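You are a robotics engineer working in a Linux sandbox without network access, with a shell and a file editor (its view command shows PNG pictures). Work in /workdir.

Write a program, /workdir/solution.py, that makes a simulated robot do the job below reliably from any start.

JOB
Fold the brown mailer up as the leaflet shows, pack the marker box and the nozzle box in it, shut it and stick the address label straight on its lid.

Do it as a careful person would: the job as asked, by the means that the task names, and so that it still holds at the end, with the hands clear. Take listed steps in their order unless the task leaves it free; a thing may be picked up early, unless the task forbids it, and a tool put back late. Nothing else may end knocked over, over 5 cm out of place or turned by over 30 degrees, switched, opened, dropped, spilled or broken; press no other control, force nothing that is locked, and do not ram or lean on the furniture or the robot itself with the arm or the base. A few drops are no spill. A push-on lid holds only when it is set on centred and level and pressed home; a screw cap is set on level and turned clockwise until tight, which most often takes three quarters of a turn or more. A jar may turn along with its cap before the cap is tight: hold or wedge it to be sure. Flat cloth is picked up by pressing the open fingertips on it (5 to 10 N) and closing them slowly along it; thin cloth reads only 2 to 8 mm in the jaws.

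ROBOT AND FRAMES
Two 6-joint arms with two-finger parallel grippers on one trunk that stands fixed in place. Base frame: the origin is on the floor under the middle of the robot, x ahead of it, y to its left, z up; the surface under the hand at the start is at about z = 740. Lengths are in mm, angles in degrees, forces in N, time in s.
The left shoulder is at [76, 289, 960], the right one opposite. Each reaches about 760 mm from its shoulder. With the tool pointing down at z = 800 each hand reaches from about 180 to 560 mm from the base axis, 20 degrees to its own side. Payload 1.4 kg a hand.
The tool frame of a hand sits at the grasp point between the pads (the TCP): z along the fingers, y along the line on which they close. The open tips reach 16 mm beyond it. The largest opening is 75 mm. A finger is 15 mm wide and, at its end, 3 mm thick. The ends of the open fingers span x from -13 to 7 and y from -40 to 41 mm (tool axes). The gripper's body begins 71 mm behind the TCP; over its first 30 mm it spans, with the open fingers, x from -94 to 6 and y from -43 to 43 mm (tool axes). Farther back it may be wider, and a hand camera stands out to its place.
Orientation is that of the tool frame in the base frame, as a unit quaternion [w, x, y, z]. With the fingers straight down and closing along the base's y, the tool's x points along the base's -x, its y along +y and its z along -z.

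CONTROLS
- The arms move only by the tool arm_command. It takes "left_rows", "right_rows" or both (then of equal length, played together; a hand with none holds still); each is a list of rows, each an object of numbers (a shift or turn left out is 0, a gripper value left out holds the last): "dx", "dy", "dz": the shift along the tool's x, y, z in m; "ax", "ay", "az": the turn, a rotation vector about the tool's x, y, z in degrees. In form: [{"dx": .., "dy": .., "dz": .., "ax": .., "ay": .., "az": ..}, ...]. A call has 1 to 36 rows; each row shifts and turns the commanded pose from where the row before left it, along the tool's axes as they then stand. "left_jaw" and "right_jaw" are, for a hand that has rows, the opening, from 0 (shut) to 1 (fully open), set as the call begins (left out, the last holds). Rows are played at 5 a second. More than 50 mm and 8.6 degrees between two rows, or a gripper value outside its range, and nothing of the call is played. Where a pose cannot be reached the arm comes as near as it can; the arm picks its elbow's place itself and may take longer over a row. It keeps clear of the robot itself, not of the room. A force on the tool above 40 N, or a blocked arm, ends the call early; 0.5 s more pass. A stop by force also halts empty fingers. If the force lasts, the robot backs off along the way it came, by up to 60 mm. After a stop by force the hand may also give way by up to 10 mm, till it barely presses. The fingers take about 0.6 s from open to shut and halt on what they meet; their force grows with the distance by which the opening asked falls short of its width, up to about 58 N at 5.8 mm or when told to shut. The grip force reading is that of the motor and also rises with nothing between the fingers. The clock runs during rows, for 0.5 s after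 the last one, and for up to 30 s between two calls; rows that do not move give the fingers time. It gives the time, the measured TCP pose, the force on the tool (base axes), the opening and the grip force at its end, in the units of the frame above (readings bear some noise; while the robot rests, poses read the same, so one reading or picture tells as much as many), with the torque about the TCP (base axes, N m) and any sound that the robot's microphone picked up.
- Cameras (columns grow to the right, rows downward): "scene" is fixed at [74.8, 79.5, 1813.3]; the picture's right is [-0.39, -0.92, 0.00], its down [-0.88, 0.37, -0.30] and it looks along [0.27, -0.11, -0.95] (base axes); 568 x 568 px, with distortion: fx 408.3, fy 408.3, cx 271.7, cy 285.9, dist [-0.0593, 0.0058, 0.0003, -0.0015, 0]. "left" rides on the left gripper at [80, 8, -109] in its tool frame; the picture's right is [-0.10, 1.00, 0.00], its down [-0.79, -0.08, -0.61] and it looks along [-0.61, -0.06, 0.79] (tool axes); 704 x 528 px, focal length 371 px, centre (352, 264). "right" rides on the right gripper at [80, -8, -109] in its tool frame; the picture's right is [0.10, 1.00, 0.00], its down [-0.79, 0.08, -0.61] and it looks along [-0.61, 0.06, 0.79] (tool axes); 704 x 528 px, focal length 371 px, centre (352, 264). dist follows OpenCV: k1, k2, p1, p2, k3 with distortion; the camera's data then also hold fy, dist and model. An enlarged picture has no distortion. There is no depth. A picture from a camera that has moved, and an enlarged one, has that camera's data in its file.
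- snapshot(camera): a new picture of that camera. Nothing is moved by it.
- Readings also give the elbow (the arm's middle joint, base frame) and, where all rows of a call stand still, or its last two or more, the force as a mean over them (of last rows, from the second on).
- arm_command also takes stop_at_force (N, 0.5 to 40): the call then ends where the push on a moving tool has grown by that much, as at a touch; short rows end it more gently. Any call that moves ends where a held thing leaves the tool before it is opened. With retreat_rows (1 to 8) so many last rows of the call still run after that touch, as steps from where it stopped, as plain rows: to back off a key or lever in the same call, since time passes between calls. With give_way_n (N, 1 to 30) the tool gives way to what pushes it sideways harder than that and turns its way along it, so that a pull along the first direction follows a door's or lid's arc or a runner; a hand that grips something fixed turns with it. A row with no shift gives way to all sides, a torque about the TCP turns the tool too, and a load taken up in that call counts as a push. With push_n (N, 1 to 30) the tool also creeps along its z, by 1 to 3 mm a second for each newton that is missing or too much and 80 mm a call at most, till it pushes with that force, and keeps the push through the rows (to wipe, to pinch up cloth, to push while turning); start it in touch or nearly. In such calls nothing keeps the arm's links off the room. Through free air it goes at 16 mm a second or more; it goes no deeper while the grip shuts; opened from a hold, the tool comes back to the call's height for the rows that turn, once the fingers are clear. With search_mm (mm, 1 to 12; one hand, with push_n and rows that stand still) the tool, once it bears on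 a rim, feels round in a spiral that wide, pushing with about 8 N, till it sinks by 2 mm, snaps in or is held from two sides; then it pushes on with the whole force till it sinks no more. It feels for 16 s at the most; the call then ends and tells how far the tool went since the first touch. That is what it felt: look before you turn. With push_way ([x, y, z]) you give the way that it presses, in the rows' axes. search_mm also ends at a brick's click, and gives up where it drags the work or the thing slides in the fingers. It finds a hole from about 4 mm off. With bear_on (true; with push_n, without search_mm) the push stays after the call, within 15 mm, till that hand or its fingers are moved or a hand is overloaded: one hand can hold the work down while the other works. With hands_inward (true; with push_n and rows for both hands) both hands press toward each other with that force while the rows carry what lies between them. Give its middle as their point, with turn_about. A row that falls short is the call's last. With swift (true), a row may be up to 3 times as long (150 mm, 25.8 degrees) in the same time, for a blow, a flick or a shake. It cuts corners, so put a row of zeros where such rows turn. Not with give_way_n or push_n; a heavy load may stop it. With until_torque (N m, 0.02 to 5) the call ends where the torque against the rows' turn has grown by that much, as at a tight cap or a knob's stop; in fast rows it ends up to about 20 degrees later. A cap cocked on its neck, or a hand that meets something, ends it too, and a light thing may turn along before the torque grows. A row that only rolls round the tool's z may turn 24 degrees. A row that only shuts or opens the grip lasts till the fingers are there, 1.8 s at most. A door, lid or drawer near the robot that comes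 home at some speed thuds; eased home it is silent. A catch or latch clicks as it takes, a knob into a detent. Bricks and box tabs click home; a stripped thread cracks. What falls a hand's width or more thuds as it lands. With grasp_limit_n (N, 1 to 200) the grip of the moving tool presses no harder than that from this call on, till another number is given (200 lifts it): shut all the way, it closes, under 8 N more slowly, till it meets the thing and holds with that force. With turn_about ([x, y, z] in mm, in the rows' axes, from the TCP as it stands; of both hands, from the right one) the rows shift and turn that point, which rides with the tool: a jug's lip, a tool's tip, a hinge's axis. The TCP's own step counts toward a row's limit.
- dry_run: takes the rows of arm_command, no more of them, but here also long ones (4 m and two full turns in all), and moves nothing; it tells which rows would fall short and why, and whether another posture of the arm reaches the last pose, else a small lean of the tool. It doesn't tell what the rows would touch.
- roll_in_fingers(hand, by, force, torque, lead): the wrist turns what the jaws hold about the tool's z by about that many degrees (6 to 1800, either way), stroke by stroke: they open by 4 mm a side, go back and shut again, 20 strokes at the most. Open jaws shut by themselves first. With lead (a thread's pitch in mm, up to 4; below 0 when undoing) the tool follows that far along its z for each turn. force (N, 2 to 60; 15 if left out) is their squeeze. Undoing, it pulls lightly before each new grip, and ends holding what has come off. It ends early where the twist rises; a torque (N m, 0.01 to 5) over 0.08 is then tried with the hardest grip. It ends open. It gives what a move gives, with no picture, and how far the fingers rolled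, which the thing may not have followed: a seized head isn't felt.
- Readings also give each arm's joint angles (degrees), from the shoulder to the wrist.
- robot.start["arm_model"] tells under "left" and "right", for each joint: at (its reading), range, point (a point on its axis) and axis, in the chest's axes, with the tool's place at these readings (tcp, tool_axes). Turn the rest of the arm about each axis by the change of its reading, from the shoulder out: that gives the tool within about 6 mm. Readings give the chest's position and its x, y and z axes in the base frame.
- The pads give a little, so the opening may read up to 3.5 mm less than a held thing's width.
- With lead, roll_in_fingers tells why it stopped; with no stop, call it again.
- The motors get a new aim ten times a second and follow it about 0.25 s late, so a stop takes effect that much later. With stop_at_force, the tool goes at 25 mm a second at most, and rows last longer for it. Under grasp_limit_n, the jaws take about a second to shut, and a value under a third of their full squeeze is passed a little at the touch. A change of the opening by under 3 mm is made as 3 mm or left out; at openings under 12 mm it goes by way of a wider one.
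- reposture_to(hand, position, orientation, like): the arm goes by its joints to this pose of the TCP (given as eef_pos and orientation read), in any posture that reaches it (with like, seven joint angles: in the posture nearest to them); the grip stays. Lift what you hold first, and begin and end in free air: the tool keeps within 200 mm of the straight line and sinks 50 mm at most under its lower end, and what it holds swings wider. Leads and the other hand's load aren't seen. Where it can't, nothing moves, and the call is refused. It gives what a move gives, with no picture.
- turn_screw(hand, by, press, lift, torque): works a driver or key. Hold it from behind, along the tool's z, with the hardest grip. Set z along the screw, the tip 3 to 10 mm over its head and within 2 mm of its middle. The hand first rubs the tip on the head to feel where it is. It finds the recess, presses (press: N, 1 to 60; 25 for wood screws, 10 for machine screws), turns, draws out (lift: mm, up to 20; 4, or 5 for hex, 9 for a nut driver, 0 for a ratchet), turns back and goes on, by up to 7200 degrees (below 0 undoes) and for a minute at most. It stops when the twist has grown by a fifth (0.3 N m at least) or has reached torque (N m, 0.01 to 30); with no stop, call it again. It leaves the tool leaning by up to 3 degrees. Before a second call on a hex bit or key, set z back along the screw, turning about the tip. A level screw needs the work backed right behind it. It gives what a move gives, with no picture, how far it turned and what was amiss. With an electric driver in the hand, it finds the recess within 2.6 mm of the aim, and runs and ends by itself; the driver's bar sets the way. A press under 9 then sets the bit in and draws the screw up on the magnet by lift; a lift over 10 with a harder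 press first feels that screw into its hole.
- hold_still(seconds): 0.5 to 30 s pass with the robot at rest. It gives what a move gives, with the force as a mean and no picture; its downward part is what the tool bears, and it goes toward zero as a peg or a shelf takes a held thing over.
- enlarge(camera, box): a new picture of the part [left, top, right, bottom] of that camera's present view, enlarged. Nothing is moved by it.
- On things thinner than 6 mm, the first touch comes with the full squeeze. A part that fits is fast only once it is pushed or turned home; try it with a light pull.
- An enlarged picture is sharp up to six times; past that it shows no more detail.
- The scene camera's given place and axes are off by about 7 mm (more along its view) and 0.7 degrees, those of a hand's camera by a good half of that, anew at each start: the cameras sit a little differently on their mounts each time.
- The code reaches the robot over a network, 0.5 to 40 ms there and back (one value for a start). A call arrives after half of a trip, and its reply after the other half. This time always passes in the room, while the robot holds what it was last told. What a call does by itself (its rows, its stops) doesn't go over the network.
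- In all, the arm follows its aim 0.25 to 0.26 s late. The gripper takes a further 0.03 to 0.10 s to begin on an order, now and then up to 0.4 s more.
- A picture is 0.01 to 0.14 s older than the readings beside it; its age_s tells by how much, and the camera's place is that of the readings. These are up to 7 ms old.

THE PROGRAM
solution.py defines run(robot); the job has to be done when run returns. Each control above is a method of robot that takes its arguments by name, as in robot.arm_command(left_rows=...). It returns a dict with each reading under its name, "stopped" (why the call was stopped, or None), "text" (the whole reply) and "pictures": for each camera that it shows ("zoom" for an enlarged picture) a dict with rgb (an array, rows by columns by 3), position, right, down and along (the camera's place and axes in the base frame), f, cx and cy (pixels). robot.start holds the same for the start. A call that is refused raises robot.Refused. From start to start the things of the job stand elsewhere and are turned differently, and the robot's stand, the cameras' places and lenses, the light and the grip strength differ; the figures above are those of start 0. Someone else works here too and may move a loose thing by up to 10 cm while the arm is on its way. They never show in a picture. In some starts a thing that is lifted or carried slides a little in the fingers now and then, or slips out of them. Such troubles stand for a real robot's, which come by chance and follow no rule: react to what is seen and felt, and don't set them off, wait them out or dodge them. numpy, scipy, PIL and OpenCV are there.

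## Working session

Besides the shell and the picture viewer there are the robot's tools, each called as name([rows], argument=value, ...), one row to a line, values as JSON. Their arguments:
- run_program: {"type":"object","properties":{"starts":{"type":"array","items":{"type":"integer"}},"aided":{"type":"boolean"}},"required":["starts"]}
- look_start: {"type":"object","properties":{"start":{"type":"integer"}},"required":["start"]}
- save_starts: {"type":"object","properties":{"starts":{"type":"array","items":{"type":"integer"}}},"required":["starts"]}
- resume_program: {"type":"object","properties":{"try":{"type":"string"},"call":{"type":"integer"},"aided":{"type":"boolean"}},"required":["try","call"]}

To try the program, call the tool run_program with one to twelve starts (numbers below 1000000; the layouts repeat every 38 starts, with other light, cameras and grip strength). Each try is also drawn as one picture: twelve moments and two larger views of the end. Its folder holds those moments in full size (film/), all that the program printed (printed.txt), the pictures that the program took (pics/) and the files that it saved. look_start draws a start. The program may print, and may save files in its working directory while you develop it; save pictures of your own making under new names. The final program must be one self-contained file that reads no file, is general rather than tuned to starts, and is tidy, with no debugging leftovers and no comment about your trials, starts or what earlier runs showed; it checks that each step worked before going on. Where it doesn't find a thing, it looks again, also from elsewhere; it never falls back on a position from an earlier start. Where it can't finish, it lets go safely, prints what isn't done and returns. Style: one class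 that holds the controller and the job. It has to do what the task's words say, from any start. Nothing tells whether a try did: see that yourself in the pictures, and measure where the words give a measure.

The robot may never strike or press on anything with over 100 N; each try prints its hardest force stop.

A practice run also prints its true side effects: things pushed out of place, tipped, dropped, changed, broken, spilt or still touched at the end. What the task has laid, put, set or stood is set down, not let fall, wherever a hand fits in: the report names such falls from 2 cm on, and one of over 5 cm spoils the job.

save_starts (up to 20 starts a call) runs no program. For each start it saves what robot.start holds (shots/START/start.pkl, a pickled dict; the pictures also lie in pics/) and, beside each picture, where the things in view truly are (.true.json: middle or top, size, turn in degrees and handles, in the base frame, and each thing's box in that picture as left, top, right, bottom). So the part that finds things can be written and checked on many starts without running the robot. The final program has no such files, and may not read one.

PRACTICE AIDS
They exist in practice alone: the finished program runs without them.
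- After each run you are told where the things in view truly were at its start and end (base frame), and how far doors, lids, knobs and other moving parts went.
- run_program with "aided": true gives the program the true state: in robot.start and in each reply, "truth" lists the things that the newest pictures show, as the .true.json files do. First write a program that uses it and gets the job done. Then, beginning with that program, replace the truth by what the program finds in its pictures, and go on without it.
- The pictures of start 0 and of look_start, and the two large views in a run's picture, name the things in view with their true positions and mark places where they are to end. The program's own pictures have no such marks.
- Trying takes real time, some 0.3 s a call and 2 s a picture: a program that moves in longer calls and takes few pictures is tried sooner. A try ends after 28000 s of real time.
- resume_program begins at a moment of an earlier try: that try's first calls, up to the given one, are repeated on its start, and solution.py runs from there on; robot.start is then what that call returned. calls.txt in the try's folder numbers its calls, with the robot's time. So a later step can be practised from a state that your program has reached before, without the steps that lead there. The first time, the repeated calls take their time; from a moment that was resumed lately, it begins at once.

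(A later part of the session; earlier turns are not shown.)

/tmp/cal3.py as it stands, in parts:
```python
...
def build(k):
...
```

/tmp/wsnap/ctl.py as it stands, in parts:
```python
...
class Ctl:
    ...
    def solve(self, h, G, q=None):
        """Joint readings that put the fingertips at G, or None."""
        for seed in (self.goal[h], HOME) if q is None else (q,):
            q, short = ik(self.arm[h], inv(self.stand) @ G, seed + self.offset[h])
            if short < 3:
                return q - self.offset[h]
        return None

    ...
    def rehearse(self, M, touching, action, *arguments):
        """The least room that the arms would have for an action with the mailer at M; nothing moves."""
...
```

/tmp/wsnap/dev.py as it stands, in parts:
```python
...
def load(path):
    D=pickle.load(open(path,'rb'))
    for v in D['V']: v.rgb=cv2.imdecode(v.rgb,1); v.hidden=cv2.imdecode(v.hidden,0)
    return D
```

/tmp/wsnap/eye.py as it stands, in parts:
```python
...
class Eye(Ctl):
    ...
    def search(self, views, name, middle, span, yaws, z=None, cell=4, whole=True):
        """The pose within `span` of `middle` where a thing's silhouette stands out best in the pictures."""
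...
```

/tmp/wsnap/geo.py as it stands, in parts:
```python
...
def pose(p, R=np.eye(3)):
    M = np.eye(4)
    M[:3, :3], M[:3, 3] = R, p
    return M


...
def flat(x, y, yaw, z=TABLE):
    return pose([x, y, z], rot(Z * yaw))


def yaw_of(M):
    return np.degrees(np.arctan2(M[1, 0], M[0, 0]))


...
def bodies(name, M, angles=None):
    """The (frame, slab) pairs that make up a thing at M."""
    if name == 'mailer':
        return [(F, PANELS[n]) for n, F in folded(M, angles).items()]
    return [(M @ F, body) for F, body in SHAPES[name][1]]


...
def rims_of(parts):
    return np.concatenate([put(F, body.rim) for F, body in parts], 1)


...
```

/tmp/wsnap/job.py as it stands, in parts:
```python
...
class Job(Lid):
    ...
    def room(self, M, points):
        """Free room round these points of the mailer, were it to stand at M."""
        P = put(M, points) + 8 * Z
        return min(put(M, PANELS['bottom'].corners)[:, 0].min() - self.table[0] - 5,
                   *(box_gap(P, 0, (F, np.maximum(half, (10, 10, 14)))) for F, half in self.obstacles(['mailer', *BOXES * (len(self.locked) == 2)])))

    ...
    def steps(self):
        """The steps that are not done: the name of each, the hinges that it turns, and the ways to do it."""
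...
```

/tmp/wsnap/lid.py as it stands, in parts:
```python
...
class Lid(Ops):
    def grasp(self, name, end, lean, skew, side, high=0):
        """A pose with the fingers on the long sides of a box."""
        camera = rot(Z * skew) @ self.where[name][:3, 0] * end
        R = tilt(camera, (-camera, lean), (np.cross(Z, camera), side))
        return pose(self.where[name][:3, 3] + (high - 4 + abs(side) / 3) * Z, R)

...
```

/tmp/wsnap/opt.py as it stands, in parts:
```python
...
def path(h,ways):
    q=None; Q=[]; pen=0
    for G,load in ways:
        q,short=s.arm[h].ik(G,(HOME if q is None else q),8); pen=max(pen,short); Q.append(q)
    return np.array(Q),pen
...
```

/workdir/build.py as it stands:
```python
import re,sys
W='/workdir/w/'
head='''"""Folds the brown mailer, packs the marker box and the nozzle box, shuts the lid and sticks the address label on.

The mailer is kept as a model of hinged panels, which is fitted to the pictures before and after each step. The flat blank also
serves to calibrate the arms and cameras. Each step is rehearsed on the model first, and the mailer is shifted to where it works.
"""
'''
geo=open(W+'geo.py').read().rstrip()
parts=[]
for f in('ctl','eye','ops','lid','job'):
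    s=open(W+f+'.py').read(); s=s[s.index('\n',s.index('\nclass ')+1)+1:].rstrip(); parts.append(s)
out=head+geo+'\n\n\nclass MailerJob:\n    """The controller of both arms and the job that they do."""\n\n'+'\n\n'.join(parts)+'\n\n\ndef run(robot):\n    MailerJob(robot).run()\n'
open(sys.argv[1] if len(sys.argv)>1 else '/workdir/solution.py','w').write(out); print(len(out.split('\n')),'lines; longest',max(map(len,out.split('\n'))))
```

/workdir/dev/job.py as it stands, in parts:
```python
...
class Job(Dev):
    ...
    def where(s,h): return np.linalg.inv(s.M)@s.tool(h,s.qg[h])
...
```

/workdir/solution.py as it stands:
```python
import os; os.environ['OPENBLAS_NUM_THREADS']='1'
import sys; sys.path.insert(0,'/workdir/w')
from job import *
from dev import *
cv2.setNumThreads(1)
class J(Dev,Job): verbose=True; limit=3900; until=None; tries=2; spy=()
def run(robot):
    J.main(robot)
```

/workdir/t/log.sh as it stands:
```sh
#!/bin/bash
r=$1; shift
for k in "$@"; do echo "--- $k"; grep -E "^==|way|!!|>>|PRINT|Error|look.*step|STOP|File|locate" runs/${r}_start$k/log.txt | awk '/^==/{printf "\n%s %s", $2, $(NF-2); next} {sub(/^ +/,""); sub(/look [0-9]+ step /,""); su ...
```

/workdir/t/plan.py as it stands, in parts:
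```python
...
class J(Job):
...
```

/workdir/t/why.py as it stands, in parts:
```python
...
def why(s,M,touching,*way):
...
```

```bash
cd /workdir
for k in 39 62 48; do echo "-- $k"; grep -v '^     ' runs/076_start$k/log.txt | tail -12 | grep -v File | cut -c1-150 | tail -7; done; for k in 40 63; do echo "-- $k"; awk '/^== [0-9]* pack the/{p=1} p' runs/076_start$k/log.txt | grep -v '^     ' | cut -c1-130 | tail -22; done
```

```text
-- 39
    self.expect(best[1] or later, 'there is no place for the mailer')
    ~~~~~~~~~~~^^^^^^^^^^^^^^^^^^^^^^^^^^^^^^^^^^^^^^^^^^^^^^^^^^^^^^
    super().expect(fact,trouble)
    ~~~~~~~~~~~~~~^^^^^^^^^^^^^^
    raise RuntimeError(trouble)
RuntimeError: there is no place for the mailer

-- 62
    self.expect(best[1] or later, 'there is no place for the mailer')
    ~~~~~~~~~~~^^^^^^^^^^^^^^^^^^^^^^^^^^^^^^^^^^^^^^^^^^^^^^^^^^^^^^
    super().expect(fact,trouble)
    ~~~~~~~~~~~~~~^^^^^^^^^^^^^^
    raise RuntimeError(trouble)
RuntimeError: there is no place for the mailer

-- 48
    self.expect(best[1] or later, 'there is no place for the mailer')
    ~~~~~~~~~~~^^^^^^^^^^^^^^^^^^^^^^^^^^^^^^^^^^^^^^^^^^^^^^^^^^^^^^
    super().expect(fact,trouble)
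    ~~~~~~~~~~~~~~^^^^^^^^^^^^^^
    raise RuntimeError(trouble)
RuntimeError: there is no place for the mailer

-- 40
  way pack marker box left (-1, 10, 0, 0) 0s
  locate 559 marker box l moved 3 1 err (4,3,-0.4) 0.88/79 0.88/79
  grip 563 l 0 -> 47.3 
  look 568 stow slr moved 0 M(397,-31,-84) err (3,0,-0.1) 0.93/329  0.2s
  locate 574 marker box l moved 11 1 err (-0,2,-0.8) 0.86/66 0.95/71
  look 579 step slr moved 11 M(390,-30,-82) err (2,0,-0.4) 0.84/340  0.2s
== 580 pack the nozzle box t=933 real=1561 cpu=61
  way pack nozzle box left (-1, 10, 0, 0) 0s
  !! 582 the nozzle box has moved
  locate 582 nozzle box l moved 29 11 err (1,3,-0.3) 0.17/10 0.79/37
  PRINT Trouble while trying to pack the nozzle box: the nozzle box has moved.
  look 586 step slr moved 0 M(390,-30,-82) err (2,0,-0.4) 0.87/351  0.2s
discover 592 nb [408. 188.] -49 (2,1,0.5)
== 593 pack the nozzle box t=946 real=1585 cpu=63
  way pack nozzle box left (-1, 10, 0, 0) 0s
  locate 595 nozzle box l moved 2 1 err (1,3,-0.7) 0.91/53 0.91/53
  grip 602 l 0 -> 41.8 
  !! 603 the nozzle box has slipped out
  PRINT Trouble while trying to pack the nozzle box: the nozzle box has slipped out.
  look 610 step slr moved 21 M(395,-39,-88) err (2,0,-0.6) 0.85/352  0.2s
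discover 616 nb [394. 193.] -52 (3,2,0.1)
== 617 GAVE UP t=977 real=1634 cpu=65
-- 63
  PRINT Trouble while trying to pack the marker box: the left arm was stopped: out of reach.
  >> 537 heard: thud, thud
  look 540 step slr moved 0 M(427,1,-88) err (-1,0,0.1) 0.82/247  0.1s
discover 562 mb [654. 345.] -67 (140,372,16.3)
Traceback (most recent call last):
  File "/workdir/w/dev.py", line 122, in main
    s.work()
    ~~~~~~^^
  File "/workdir/w/dev.py", line 99, in work
    tries.append((step[0],s.step(*step)))
  File "/workdir/w/job.py", line 178, in step
    self.refind(arguments[0] if action == 'pack' else 'label')
    ~~~~~~~~~~~^^^^^^^^^^^^^^^^^^^^^^^^^^^^^^^^^^^^^^^^^^^^^^^
  File "/workdir/w/job.py", line 133, in refind
    self.discover(name, least=1)
    ~~~~~~~~~~~~~^^^^^^^^^^^^^^^
  File "/workdir/w/dev.py", line 81, in discover
    try: super().discover(*names,**k)
  File "/workdir/w/eye.py", line 188, in discover
    raise RuntimeError(f"cannot find the {' or the '.join(missing)}")
RuntimeError: cannot find the marker box
```

```bash
cd /workdir; awk '/^== 487/{p=1} /^  look 540/{p=0} p' runs/076_start63/log.txt | cut -c1-150; echo; awk '/^== 593/{p=1} p' runs/076_start40/log.txt | grep '^     ' | cut -c1-110;  awk '/^== 555/{p=1} /^== 580/{p=0} p' runs/076_start40/log.txt | grep '^     ' | cut -c1-110; cut -c1-175 /tmp/plan_all.txt | grep FAIL; wc -l /tmp/plan_all.txt
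```

```text
== 487 pack the marker box t=799 real=1442 cpu=39
  way pack marker box left (-1, 30, 14, -12) 0s
  locate 489 marker box l moved 4 0 err (1,4,0.1) 0.58/52 0.59/53
     490 pack 16 l at [-316.8  243.    39.9] lag [-0.1  5.3  3.1] w 75.0 lead 7.7 
     495 pack 18 l at [-317.2  241.4   13.2] lag [0.3 7.  4.8] w 75.0 lead 2.1 
  grip 496 l 0 -> 49.8 
     497 carry 44 l at [-318.3  252.6   82.2] lag [  1.6  -5.3 -19.4] w 49.8 lead 4.8 
     498 carry 44 l at [-195.6  -28.3   89. ] lag [3.3 9.3 8.4] w 49.7 lead 1.1 
  look 501 stow slr moved 0 M(432,0,-88) err (-1,0,-0.0) 0.69/246  0.2s
     502 carry 44 l at [ -4.5 -13.3  89.8] lag [2.2 2.3 4.6] w 49.7 lead 1.0 
     504 stow 52 l at [ 4.2 11.5 34.8] lag [ -6.5 -12.5 -17.6] w 48.6 lead 2.9 
  !! 504 the marker box does not go down into the mailer
     505 lift 275 l at [-5.5 -0.7 84.2] lag [ 3.2 -0.3  3. ] w 48.6 lead 1.1 
     507 pack 27 l at [-318.5  249.1   24.6] lag [ 1.3 -1.  -4.6] w 47.8 lead 1.2 
  PRINT Trouble while trying to pack the marker box: the marker box does not go down into the mailer.
     509 lift 275 l at [-333.2  228.3   71.2] lag [0.1 4.6 4.6] w 61.8 lead 0.7 
  look 514 step slr moved 5 M(427,1,-88) err (-1,0,0.0) 0.83/241  0.2s
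discover 520 mb [650. 342.] -68 (1,0,-0.2)
== 521 pack the marker box t=854 real=1531 cpu=45
  way pack marker box left (-1, 40, 14, 0) 0s
  locate 523 marker box l moved 4 0 err (0,4,0.3) 0.56/50 0.56/50
     524 pack 16 l at [-336.4  231.    37.1] lag [-0.7  4.2  1.9] w 74.8 lead 1.8 
     529 pack 18 l at [-337.4  245.7   30.9] lag [  0.3 -10.4 -16.9] w 74.8 lead 1.8 
  grip 530 l 0 -> 48.8 
     531 carry 44 l at [-339.4  228.2   43.4] lag [ 2.4  6.6 15.5] w 48.8 lead 6.1 
  >> 532 stopped in row 15 (left hand): the arm was blocked; the commanded pose is now the measured one
     533 lift 275 l at [-196.1  -31.1  151.4] lag [ 0.7 -5.6 -4.5] w 48.8 lead 0.7 
  >> 534 left hand out of reach, approached as far as the arm can: row 22 (row 22: the arm can't take that pose from this posture; short by 12.0 mm an
  PRINT Trouble while trying to pack the marker box: the left arm was stopped: out of reach.
  >> 537 heard: thud, thud

     596 pack 16 l at [-212.6   54.5   47.8] lag [-3.  -8.6 -8.8] w 74.8 lead 1.7 
     601 pack 18 l at [-202.5   80.4   38.9] lag [-13.  -34.5 -24.9] w 74.8 lead 3.4 
     603 carry 44 l at [-214.5   44.8   58.7] lag [-1.   1.1  0.3] w 28.1 lead 0.7 
     605 lift 275 l at [-221.7   42.2  118.7] lag [ 0.2 -0.2 -0.1] w 42.0 lead 0.7 
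21 (368,-92,-80) FAIL there is no place for the mailer 0s
31 (325,-120,-73) FAIL there is no place for the mailer 0s
32 (284,-226,-83) be1 [cr lbe10 335,-120,-115] be FAIL there is no place for the mailer 11s
38 /tmp/plan_all.txt
```

```bash
cd /workdir; awk '/lock the first/{p=1} p' runs/076_start44/log.txt | cut -c1-130 | grep -v 'latch 2[89]' | head -60
```

```text
== 391 lock the first side wall t=691 real=1091 cpu=48
  way side_wall left 0s
  look 394 swing sr moved 1 M(430,-139,-90) err (-0,0,0.5) 0.98/394 fw 77/82 0.2s
     395 swing 210 r at [89.7 60.4 34.5] lag [1.8 0.8 0.6] w 25.6 lead 0.9 
  grip 399 r 0 -> 2.0 
     400 swing 213 r at [90.7 34.1 26. ] lag [0.9 0.4 1.4] w 2.0 lead 1.1 
     402 bear 37 r at [90.1 33.5 63.9] lag [1.4 0.9 1.5] w 2.0 lead 1.0 
     403 roll 266 l at [-236.1   23.8    4.5] lag [1.4 0.2 1.2] w 0.0 lead 0.6 
     405 roll 268 l at [-221.4   21.8   17.4] lag [8.6 1.  6.3] w 0.0 lead 1.6 
     406 bear 37 r at [93.1 38.9 30.9] lag [-1.6 -4.4 -3.5] w 2.0 lead 0.8 
     407 bear 37 r at [92.6 32.9 23.7] lag [-1.1  1.6  3.7] w 2.0 lead 8.1 
     408 roll 271 l at [-154.4   12.6   96.9] lag [ 0.6 -6.6 -2.9] w 0.0 lead 1.2 
     409 roll 273 l at [-156.9   11.6   97.4] lag [-3.4 -5.6 -5.9] w 14.0 lead 1.6 
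     410 roll 273 l at [-163.6   11.5   94.7] lag [-5.2 -5.5 -6.2] w 31.8 lead 1.2 
     411 roll 273 l at [-172.    11.8   92.1] lag [-5.3 -5.8 -6.7] w 49.6 lead 1.1 
     412 roll 274 l at [-67.2  11.5  53. ] lag [-5.5 -1.5 -3.3] w 49.8 lead 3.5 
     413 roll 278 l at [-79.7  12.1  49.9] lag [-4.8 -0.1  0.1] w 25.2 lead 1.9 
     415 roll 280 l at [-80.5  26.5  34.2] lag [-6.  -0.5 -8.2] w 25.2 lead 1.8 
  >> 419 stopped in row 2 (left hand): the force on the tool passed its limit at 40 N (the readings are from after the stop); the 
  PRINT Trouble while trying to lock the first side wall: the left arm was stopped: stopped in row 2 (left hand): the force on the
     420 lift 275 l at [-100.4   -1.7   41.6] lag [15.1  3.1 26.1] w 16.4 lead 3.4 
     422 lift 275 r at [91.7  2.3 74.7] lag [2.1 1.8 3. ] w 16.0 lead 1.2 
  look 432 step sr moved 0 M(430,-139,-90) err (394,-514,-83.5) tilt 83 0.00/0 0.00/0 0.00/0 0.00/0 fw 77/82 liw 0/56 bw 96/46 low
== 433 lock the first side wall t=767 real=1230 cpu=51
  way side_wall left 0s
  look 438 swing sr moved 0 M(430,-139,-90) err (394,-514,-83.5) tilt 83 0.00/0 0.00/0 fw 77/82 liw 0/56 bw 96/46 lwt 0/45 row 96/
     439 swing 210 r at [91.1 34.4 27.3] lag [0.4 1.  0.9] w 26.4 lead 1.0 
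  grip 440 r 0 -> 0.0 
  !! 440 the right hand missed the right back ear
  PRINT Trouble while trying to lock the first side wall: the right hand missed the right back ear.
     441 lift 275 r at [93.8  6.3 80.8] lag [ 0.1 -1.8 -1.2] w 0.0 lead 0.8 
  look 445 step s moved 0 M(430,-139,-90) err (394,-513,-83.5) tilt 83 0.00/0 0.00/0 0.00/0 0.00/0 fw 77/82 liw 0/56 bw 96/46 low 
== 446 GAVE UP t=788 real=1269 cpu=54
```

```bash
cd /workdir; awk '/^== [0-9]* pack the marker/{p=1} /^== 580/{p=0} p' runs/076_start40/log.txt | grep '^     ' | cut -c1-90; grep -o "^[0-9]* \|p([^)]*)" /tmp/plan_all.txt | tr '\n' ' ' | grep -o "[0-9]*  p[^ ]*\( p[^ ]*\)\?" | tr '\n' ';'; cat > t/st.py <<'EOF'
import sys,glob; sys.path.insert(0,'/workdir/t')
from why import *
np.set_printoptions(precision=0,suppress=True,linewidth=170)
def st(run,n=None):
    N=sorted(int(f.split('/')[-1][:-4]) for f in glob.glob(f'/workdir/runs/{run}/st/*.pkl')); n=n or N[-1]
    s=J.__new__(J); s.__dict__=pickle.load(open(f'/workdir/runs/{run}/st/{n}.pkl','rb')); s.log=[]; s.reading={'left_width':75,'right_width':75}; return s
def show(s):
    print(np.array(s.table),{n:(*map(int,M[:2,3]),round(yaw_of(M))) for n,M in s.where.items()})
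    pts=rims_of(bodies('mailer',np.eye(4),s.angles))[0,::2]; print(' here',round(s.room(s.M,pts)))
    name,h,ways=next(s.steps())
    for w in ways: print(' ',w,why(s,s.M,{'label': ('label', 'feeder'), 'pack': (*BOXES, 'board')}.get(w[0], ()),*w))
if __name__=='__main__':
    for a in sys.argv[1:]: print(a); show(st(*a.split('/')))
EOF
echo; OPENBLAS_NUM_THREADS=1 timeout 200 python t/st.py 076_start39 076_start62 076_start48 | cut -c1-260
```

```text
     560 pack 16 l at [-266.7  101.    37.7] lag [0.3 1.2 1.3] w 74.8 lead 0.8 
     562 pack 18 l at [-266.3  100.9   13. ] lag [-0.1  1.3  1. ] w 74.8 lead 0.6 
     564 carry 44 l at [-266.7  101.1   58.6] lag [0.2 1.  0.4] w 47.0 lead 1.0 
     565 carry 44 l at [-192.2  -22.    85.3] lag [1.1 1.4 2. ] w 47.0 lead 0.9 
     569 carry 44 l at [ -2.7 -13.7  81.3] lag [1.5 1.  3. ] w 47.0 lead 0.7 
     571 stow 52 l at [-4.8 -5.4 11.5] lag [ 3.7  2.8 -4.4] w 47.0 lead 2.1 
     573 stow 55 l at [-22.2 -16.4 101.4] lag [ 1.  -0.2  0.9] w 58.9 lead 0.8 
1  p(10,0,-12);25  p(40,25,0);
076_start39
[376. 967.] {'mailer': (435, 105, -82), 'leaflet': (753, 418, -90), 'label': (648, -274, -84), 'board': (570, 438, -63), 'feeder': (648, -274, -84)}
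 here -15
  ('wing', 'right') (-99, ['-99 the right hand cannot reach [531.  -4. 872.] 70'])
076_start62
[ 307. 1100.] {'mailer': (368, -6, -83), 'leaflet': (672, 400, -86), 'label': (585, -318, -121), 'nozzle box': (499, 431, -61), 'board': (462, 408, -61), 'feeder': (585, -318, -121)}
 here -11
  ('pack', 'nozzle box', 'left', (1, 10, 0, 0)) (-99, ['-99 the left hand cannot reach [326. 179. 831.] 44'])
  ('pack', 'nozzle box', 'left', (-1, 10, 0, 0)) (63, [])
  ('pack', 'nozzle box', 'left', (1, 20, 0, 0)) (-99, ['-99 the left hand cannot reach [326. 179. 831.] 44'])
  ('pack', 'nozzle box', 'left', (-1, 20, 0, 0)) (65, [])
076_start48
[217. 847.] {'mailer': (370, -123, -93), 'leaflet': (593, 383, -91), 'label': (490, -394, -69), 'board': (405, 425, -157), 'feeder': (490, -394, -69)}
 here 88
  ('label', 1, 55) (-99, ['-99 the right hand cannot reach [ 445. -412.  871.] 153'])
  ('label', -1, 55) (-99, ['-99 the right hand cannot reach [ 370. -145.  912.] 174'])
  ('label', 1, 46) (-99, ['-99 the right hand cannot reach [ 447. -411.  869.] 153'])
  ('label', -1, 46) (-99, ['-99 the right hand cannot reach [ 370. -145.  912.] 174'])
```

```bash
cd /workdir; t/log.sh 076 48 | tail -7 | cut -c1-200; for k in 38 57 73 42; do t/log.sh 076 $k | tail -7 | grep -A1 "way shut" | cut -c1-170;  done; cat > /tmp/a.py <<'EOF'
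import sys; sys.path.insert(0,'/workdir/t')
from st import *
s=st('076_start48'); print(s.arm['right'].range.T)
for yaw in (-105,-93,-80,-65):
  print('yaw',yaw,' y=-240..120 by 30; each cell: end=-1 lay, end=+1 lay')
  for x in (330,360,390,420,450,480):
    row=''
    for y in range(-240,121,30):
        row+=' '+''.join('#' if s.rehearse(flat(x,y,yaw),('label','feeder'),'lay_label','right',e,46)>0 else '.' for e in (-1,1))
    print(x,row)
EOF
OPENBLAS_NUM_THREADS=1 timeout 500 python /tmp/a.py
```

```text
586 t=959 | way wing left | slr mv1 M(386,35,-85) err (1,-1,0.1) 0.92/414 0.92/423 lwing 88/87 rwing 94/92
611 t=1010 | way crease right | slr mv4 M(383,35,-85) err (0,-2,-0.1) 0.91/432 0.91/433 lwing 89/87 tf 40/39 rwing 94/92
633 t=1046 | way carry (425,-75,-80) right front wall [1. 0. 0.] 10 | slr mv5 M(429,-72,-79) err (-0,1,-0.5) 0.71/222 
650 t=1089 | way shut right | >> 673 stopped in row 6 (right hand): the held thing left the tool; the commanded pose is now the measured one | lr mv29 M(440,-66,-87) err (-59,58,1.9) 0.08/15 0.35/61 0
688 t=1145 | way drag (395,0,-88) right -50 | way drag (395,0,-88) right -50 | !! 693 the mailer has mv| T: the mailer has moved. | slr mv2 M(378,-119,-90) err (0,0,-0.3) 0.84/390 tf 88/78 lid 47/22
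699 t=1174 | way shut right | way shut right | slr mv13 M(370,-123,-92) err (1,-0,-0.1) 0.97/340 0.97/338 lid 88/91
729 t=1242 | !! 729 there is no place for the mailer | File "/workdir/w/job.py", line 172, in step | action, *arguments = self.arrange(ways, self.labellings() if ways[0][0] == 'shut' else ()) | File "
683 t=1156 | way shut right | sl mv83 M(379,-116,-88) err (1,-1,0.4) 0.10/37 0.10/34 0.78/283 0.95/370 tf 90/79 lwt 92/86 lid 16/14 liw 88/93 | slr mv0 M(379,-116,-89) er
718 t=1211 | way carry (425,-75,-80) right front wall [1. 0. 0.] 10 | s mv9 M(430,-72,-78) err (1,-1,-0.1) 0.88/225 tf 91/81
737 t=1254 | way shut right | sl mv11 M(422,-76,-79) err (1,-0,-0.3) 0.99/377 0.99/381 lwt 92/85 lid 88/91 liw 88/93
766 t=1304 | way label -1 55 | locate 769 label sr mv1 0 err (-0,-3,-0.3) 0.98/244 0.98/244 | sl mv1 M(422,-76,-79) err (2,-1,-0.2) 0.95/327 0.95/330 lwt 92/85 lid 88/91 
641 t=1048 | way shut right | slr mv27 M(366,56,-89) err (-0,-1,0.1) 1.00/556 1.00/555 lid 89/91
669 t=1095 | way label 1 55 | locate 671 label r mv3 0 err (3,-5,-0.4) 1.00/118 1.00/118 | slr mv3 M(364,55,-90) err (-1,-1,-0.2) 1.00/600 1.00/600 lid 89/91
663 t=1082 | way shut right | slr mv36 M(360,58,-91) err (0,0,-0.7) 0.27/118 0.26/114 0.99/531 0.99/527 lid 89/91 liw 88/95
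698 t=1136 | way label 1 55 | locate 701 label sr mv2 1 err (-1,-2,0.9) 0.99/193 0.99/193 | slr mv2 M(357,58,-91) err (-0,1,0.3) 0.97/430 0.97/428 lid 92/91 liw 88/95
624 t=1046 | way shut right | slr mv26 M(408,-81,-83) err (-1,0,-0.1) 0.93/503 0.92/493 lid 94/91
654 t=1096 | way label -1 55 | locate 657 label sr mv1 0 err (-0,1,-0.2) 0.89/129 0.90/130 | slr mv4 M(406,-82,-84) err (-0,-0,0.4) 0.93/549 0.93/553 lid 97/91
[[-148.  -88.    2.  -88.    2. -118.]
 [ 173.  118.  175.   88.  178.  118.]]
yaw -105  y=-240..120 by 30; each cell: end=-1 lay, end=+1 lay
330  .. .. .. .. .. .. .. .. .. .. .. .. ..
360  .. .. .. .. .. .. .. .. .. .. .. .. ..
390  .. .. .. .. .. .. .. .. .. .. .. .. ..
420  .. .. .. .. .. .. .. .. .. .. .. .. ..
450  .. .. .. .. .. .. .. .. .. .. .. .. ..
480  .. .. .. .. .. .. .. .. .. .. .. .. ..
yaw -93  y=-240..120 by 30; each cell: end=-1 lay, end=+1 lay
330  .. .. .. .. .. .. .. .. .. .. .. .. ..
360  .. .. .. .. .. .. .. .. .. .. .. .. ..
390  .. .. .. .. .. .. .. .. .. .. .. .. ..
420  .. .. .. .. .. .. .. .. .. .. .. .. ..
450  .. .. .. .. .. .. .. .. .. .. .. .. ..
480  .. .. .. .. .. .. .. .. .. .. .. .. ..
yaw -80  y=-240..120 by 30; each cell: end=-1 lay, end=+1 lay
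330  .. .. .. .. .. .. .. .. .. .. .. .. ..
360  .. .. .. .. .. .. .. .. .. .. .. .. ..
390  .. .. .. .. .. .. .. .. .. .. .. .. ..
420  .. .. .. .. .. .. .. .. .. .. .. .. ..
450  .. .. .. .. .. .. .. .. .. .. .. .. ..
480  .. .. .. .. .. .. .. .. .. .. .. .. ..
yaw -65  y=-240..120 by 30; each cell: end=-1 lay, end=+1 lay
330  .. .. .. .. .. .. .. .. .. .. .. .. ..
360  .. .. .. .. .. .. .. .. .. .. .. .. ..
390  .. .. .. .. .. .. .. .. .. .. .. .. ..
420  .. .. .. .. .. .. .. .. .. .. .. .. ..
450  .. .. .. .. .. .. .. .. .. .. .. .. ..
480  .. .. .. .. .. .. .. .. .. .. .. .. ..
```

```bash
cd /workdir; f(){ awk "/^== $2/{p=1} /^  look.* step/{if(p)exit} p" runs/076_start$1/log.txt | sed -e 's/ w [0-9.]* lead/ L/; s/shut 1[0-9]* r at//; s/^ *//' | cut -c1-110; }; paste -d'|' <(f 38 683 | cut -c1-62 | awk '{printf "%-62s\n",$0}') <(f 48 650| cut -c1-62| awk '{printf "%-62s\n",$0}') <(f 42 624| cut -c1-62); grep -h "look.* shut" runs/076_start{38,48,42,57,73}/log.txt | cut -c1-140; sed -i "s/^s=st('076_start48');.*/s=st('076_start48'); s.jaw['right']=0/; s/(-105,-93,-80,-65)/(-100,-90,-78)/" /tmp/a.py; OPENBLAS_NUM_THREADS=1 timeout 500 python /tmp/a.py
```

```text
== 683 shut the lid t=1156 real=1990 cpu=79                   |== 650 shut the lid t=1089 real=1992 cpu=83                   |== 624 shut the lid t=1046 real=1770 cpu=76
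way shut right 0s                                             |way shut right 0s                                             |way shut right 0s
look 686 shut sr moved 0 M(428,-74,-79) err (1,1,-0.2) 0.91/35|look 654 shut slr moved 0 M(429,-72,-79) err (-0,1,-0.4) 0.77/|look 627 shut sr moved 2 M(426,-73,-80) err (-1,2,-0.9) 0.70/2
687  [ 17.7  79.7 228.6] lag [ 2.3 -0.7 -2.8] L 1.0           |655  [ 17.9  78.7 225.6] lag [2.1 0.6 0.3] L 0.7              |628  [ 18.9  74.9 225.2] lag [1.1 1.7 0. ] L 0.4 
692  [ 18.2  53.7 214.4] lag [ 1.8  1.  -2.8] L 1.6           |659  [ 19.4  54.3 213.6] lag [ 0.6  0.6 -1.8] L 0.9           |632  [ 19.7  52.1 212.8] lag [ 0.3 -0.  -3.1] L 0.5 
693  [ 19.9  36.8 186.9] lag [ 0.1 -2.9 -5.1] L 2.6           |660  [ 20.   34.4 184.9] lag [-0.  -0.5 -3. ] L 1.8           |633  [ 20.5  35.  184.5] lag [-0.5 -1.1 -3.7] L 1.9 
694  [ 19.6  51.1 165.5] lag [ 0.4 -4.9 -7.3] L 3.1           |661  [ 19.8  47.5 163.3] lag [ 0.2 -1.3 -5. ] L 2.4           |634  [ 20.3  47.2 162.7] lag [-0.3 -1.  -4.5] L 2.8 
695  [ 20.   32.7 141.3] lag [-0.   6.3  1.4] L 2.3           |662  [ 20.1  28.4 140.3] lag [-0.1 10.6  2.4] L 2.7           |635  [ 20.7  31.8 143.3] lag [-0.7  7.1 -0.7] L 2.7 
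696  [ 21.1  13.  128.6] lag [-1.1  5.6  8.1] L 2.6           |663  [ 20.8  10.3 128.5] lag [-0.8  8.2  8.2] L 2.2           |636  [ 22.9  10.7 131.2] lag [-2.9  7.8  5.5] L 2.2 
697  [ 19.7   1.5 123.5] lag [ 0.3 -5.5 -1.7] L 2.3           |664  [ 20.5  -1.3 122.6] lag [-0.5 -2.7 -0.9] L 1.5           |637  [ 22.2  -1.2 123.1] lag [-2.2 -2.8 -1.3] L 1.5 
698  [ 19.1 -11.5 106.4] lag [  0.9 -11.4 -11.7] L 3.0        |665  [ 19.4 -14.2 106.1] lag [  0.6  -8.6 -11.4] L 2.4        |638  [ 22.  -17.3 104.4] lag [-2.  -5.5 -9.7] L 1.4 
699  [ 18.4 -12.3  93.9] lag [  1.6 -14.9 -12.5] L 5.0        |666  [ 19.  -18.9  91.8] lag [  1.   -8.3 -10.4] L 2.8        |639  [ 22.  -24.8  87.1] lag [-2.  -2.4 -5.7] L 2.0 
700  [ 18.  -13.3  93.3] lag [  2.1 -22.2 -15.2] L 7.9        |667  [ 18.6 -18.8  92.4] lag [  1.5 -16.8 -14.3] L 6.3        |640  [ 21.  -33.2  79.3] lag [-1.  -2.3 -1.2] L 4.3 
701  [ 17.3 -13.5  95.5] lag [  2.7 -27.8 -19.1] L 7.7        |668  [ 18.2 -19.7  92.8] lag [  1.8 -21.6 -16.3] L 7.0        |641  [ 20.2 -40.7  76.3] lag [-0.2 -0.6  0.1] L 3.3 
702  [ 14.7 -19.3  92.2] lag [  5.3 -28.7 -16.5] L 7.0        |669  [ 18.2 -21.1  94. ] lag [  1.8 -26.8 -18.3] L 6.0        |642  [ 21.5 -45.1  76. ] lag [-1.5 -2.9 -0.3] L 3.3 
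703  [ 17.3 -26.1  88.1] lag [  2.7 -29.  -13. ] L 6.5        |670  [ 17.9 -26.6  91.7] lag [  2.1 -28.5 -16.6] L 6.3        |643  [ 21.  -49.6  76.3] lag [-1.  -5.6 -1.2] L 3.2 
704  [ 19.4 -24.3  80.7] lag [  0.6 -36.6 -16.5] L 10.3       |671  [ 18.7 -20.8  78. ] lag [  1.3 -40.1 -13.9] L 12.3       |644  [ 25.8 -67.8  56.8] lag [-5.8  6.9  7.4] L 4.8 
706 lift 275 r at [ 25.1 -57.1 114.5] lag [-5.1 -3.8 -0.4] L 1|>> 673 stopped in row 6 (right hand): the held thing left the |646 lift 275 r at [ 21.2 -59.7 114.4] lag [-1.2 -1.2 -0.3] L 0
|675 lift 275 r at [ 24.8 -59.3 114.4] lag [-4.8 -1.6 -0.3] L 0|
  look 686 shut sr moved 0 M(428,-74,-79) err (1,1,-0.2) 0.91/356 tf 40/35 lwt 92/86 0.2s
  look 740 shut sr moved 0 M(430,-72,-78) err (1,-1,-0.1) 0.86/283 tf 91/81 lwt 92/86 liw 88/93 0.2s
  look 654 shut slr moved 0 M(429,-72,-79) err (-0,1,-0.4) 0.77/311  0.2s
  look 703 shut slr moved 0 M(379,-119,-90) err (0,1,-0.3) 0.72/348 tf 88/78 lid 47/22 0.2s
  look 627 shut sr moved 2 M(426,-73,-80) err (-1,2,-0.9) 0.70/285 tf 43/35 lwing 88/93 0.1s
  look 645 shut slr moved 1 M(386,61,-86) err (-1,-0,0.2) 0.84/399 tf 43/38 0.2s
  look 667 shut slr moved 4 M(388,62,-88) err (0,1,0.1) 0.78/211  0.2s
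yaw -100  y=-240..120 by 30; each cell: end=-1 lay, end=+1 lay
330  .. .. .. .. .. .. .. .. .. .. .. .. ..
360  .. .. .. .. .. .# .# .# .# .# .# .# .#
390  .. .. .. .. .. .. .. .# .# .# .# .# .#
420  .. .. .. .. .. .. .. .. .. .# .# .# .#
450  .. .. .. .. .. .. .. .. .. .. .. .# ..
480  .. .. .. .. .. .. .. .. .. .. .. .. ..
yaw -90  y=-240..120 by 30; each cell: end=-1 lay, end=+1 lay
330  .. .. .. .. .. .. .. .. .. .. .. .. ..
360  .. .. .. .. .. .. .# .# .# .# .# .# .#
390  .. .. .. .. .. .. .. .# .# .# .# .# .#
420  .. .. .. .. .. .. .. .# .# .# .# .# .#
450  .. .. .. .. .. .. .. .. .. .. .# .# .#
480  .. .. .. .. .. .. .. .. .. .. .. .. ..
yaw -78  y=-240..120 by 30; each cell: end=-1 lay, end=+1 lay
330  .. .. .. .. .. .. .. .. .. .. .. .. ..
360  .. .. .. .. .. #. .# .# .# .# .# .# .#
390  .. .. .. .. #. #. #. .# .# .# .# .# .#
420  .. .. .. .. #. #. #. #. .. .# .# .# .#
450  .. .. .. .. .. #. #. #. #. .# .# .# .#
480  .. .. .. .. .. .. .. #. #. ## .# .# .#
```

```bash
cd /workdir; cat > /tmp/a.py <<'EOF'
import sys; sys.path.insert(0,'/workdir/t')
from st import *
s=st('076_start63',487); n='marker box'
for g in ((-1,30,14,-12),(-1,40,14,0),(-1,40,25,0),(-1,48,25,0),(-1,48,25,-12),(-1,48,32,0),(-1,40,25,-12),(1,40,-25,0),(1,48,-25,12),(1,48,-25,-12),(1,48,-32,0)):
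    print(g,[s.solve('left',G) for G in (s.grasp(n,*g),s.grasp(n,*g,45),s.grasp(n,*g)@pose([20,0,-90]))])
s=st('076_start39'); 
for k in (38,39,57,42,48):
    import re
    L=[(float(m[1]),l.split()[1]) for l in open(f'runs/076_start{k}/log.txt') if l.startswith('     ') and (m:=re.search(r'lead ([0-9.]+)',l))]
    print(k,sorted(L)[-4:])
EOF
OPENBLAS_NUM_THREADS=1 timeout 500 python /tmp/a.py | sed 's/array//g; s/  */ /g'; grep -h "step.*wing" runs/076_start{38,57,73,42}/log.txt | grep -o "[lr]wing [0-9]*/[0-9]*" | tr '\n' ' '; sed -n 489,497p runs/076_start63/calls.txt | cut -c1-120; grep -h "latch" runs/076_start{38,57,73,42,48,39,40,62,63}/log.txt | awk '{print FILENAME}' | wc -l; for k in 38 57 73 42 48 39 40 62 63; do echo -n "$k: "; grep -E "latch|^==.*(second|pack the m)" runs/076_start$k/log.txt | awk '/^==/{printf "%d ", (n-1)/2; n=0; next}{n++}'; echo -n '; '; done
```

```text
(-1, 30, 14, -12) [([ -8., 76., 32., 54., 66., -70.]), ([ -8., 79., 16., 67., 66., -70.]), ([-14., 60., 49., 56., 64., -76.])]
(-1, 40, 14, 0) [None, None, None]
(-1, 40, 25, 0) [([-12., 87., 14., 61., 55., -57.]), None, ([-19., 68., 38., 62., 53., -65.])]
(-1, 48, 25, 0) [([-14., 77., 37., 44., 48., -56.]), ([-14., 74., 33., 52., 48., -56.]), ([-22., 64., 51., 50., 45., -66.])]
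(-1, 48, 25, -12) [([-12., 64., 65., 20., 53., -58.]), ([-12., 59., 63., 27., 53., -58.]), ([-20., 51., 79., 25., 49., -67.])]
(-1, 48, 32, 0) [([-13., 70., 52., 31., 51., -47.]), ([-13., 66., 50., 37., 51., -47.]), ([-21., 56., 68., 35., 48., -56.])]
(-1, 40, 25, -12) [([-10., 65., 58., 30., 61., -59.]), ([-10., 62., 55., 37., 61., -59.]), ([-17., 50., 74., 33., 58., -65.])]
(1, 40, -25, 0) [None, None, None]
(1, 48, -25, 12) [([ 5., 86., 18., 62., 136., 80.]), ([ 5., 83., 14., 68., 136., 80.]), ([ 13., 83., 14., 77., 138., 92.])]
(1, 48, -25, -12) [None, None, None]
(1, 48, -32, 0) [None, None, None]
38 [(9.3, 'latch'), (9.4, 'latch'), (10.1, 'latch'), (10.3, 'shut')]
39 [(7.7, 'peel'), (7.8, 'peel'), (7.9, 'bear'), (9.4, 'latch')]
57 [(9.1, 'latch'), (9.4, 'latch'), (9.4, 'peel'), (10.0, 'latch')]
42 [(7.6, 'crease'), (8.0, 'latch'), (8.3, 'latch'), (8.4, 'latch')]
48 [(9.2, 'latch'), (10.1, 'latch'), (10.2, 'latch'), (12.3, 'shut')]
rwing 93/91 rwing 95/91 lwing 87/ rwing 93/91 lwing 87/ lwing 88/87 rwing 91/90 lwing 0/0 rwing 93/ lwing 88/87 rwing 93/ lwing 88/87 rwing 91/ rwing 88/ lwing 88/87 rwing 88/ lwing 88/87 rwing 88/ lwing 0/0 rwing 96/89 lwing 88/93 rwing 96/89 lwing 88/93 rwing 93/89 489 807.0 s snapshot
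490 808.5 s arm_command
491 809.5 s arm_command
492 810.7 s arm_command
493 811.6 s arm_command
494 812.3 s arm_command
495 813.8 s arm_command
496 817.1 s arm_command
497 818.6 s arm_command
134
38: 5 0 1 0 ; 57: 3 0 2 ; 73: 3 0 9 ; 42: 2 0 1 ; 48: 3 0 4 ; 39: 2 1 ; 40: 7 0 1 0 ; 62: 7 1 ; 63: 5 1 0 ; 
```

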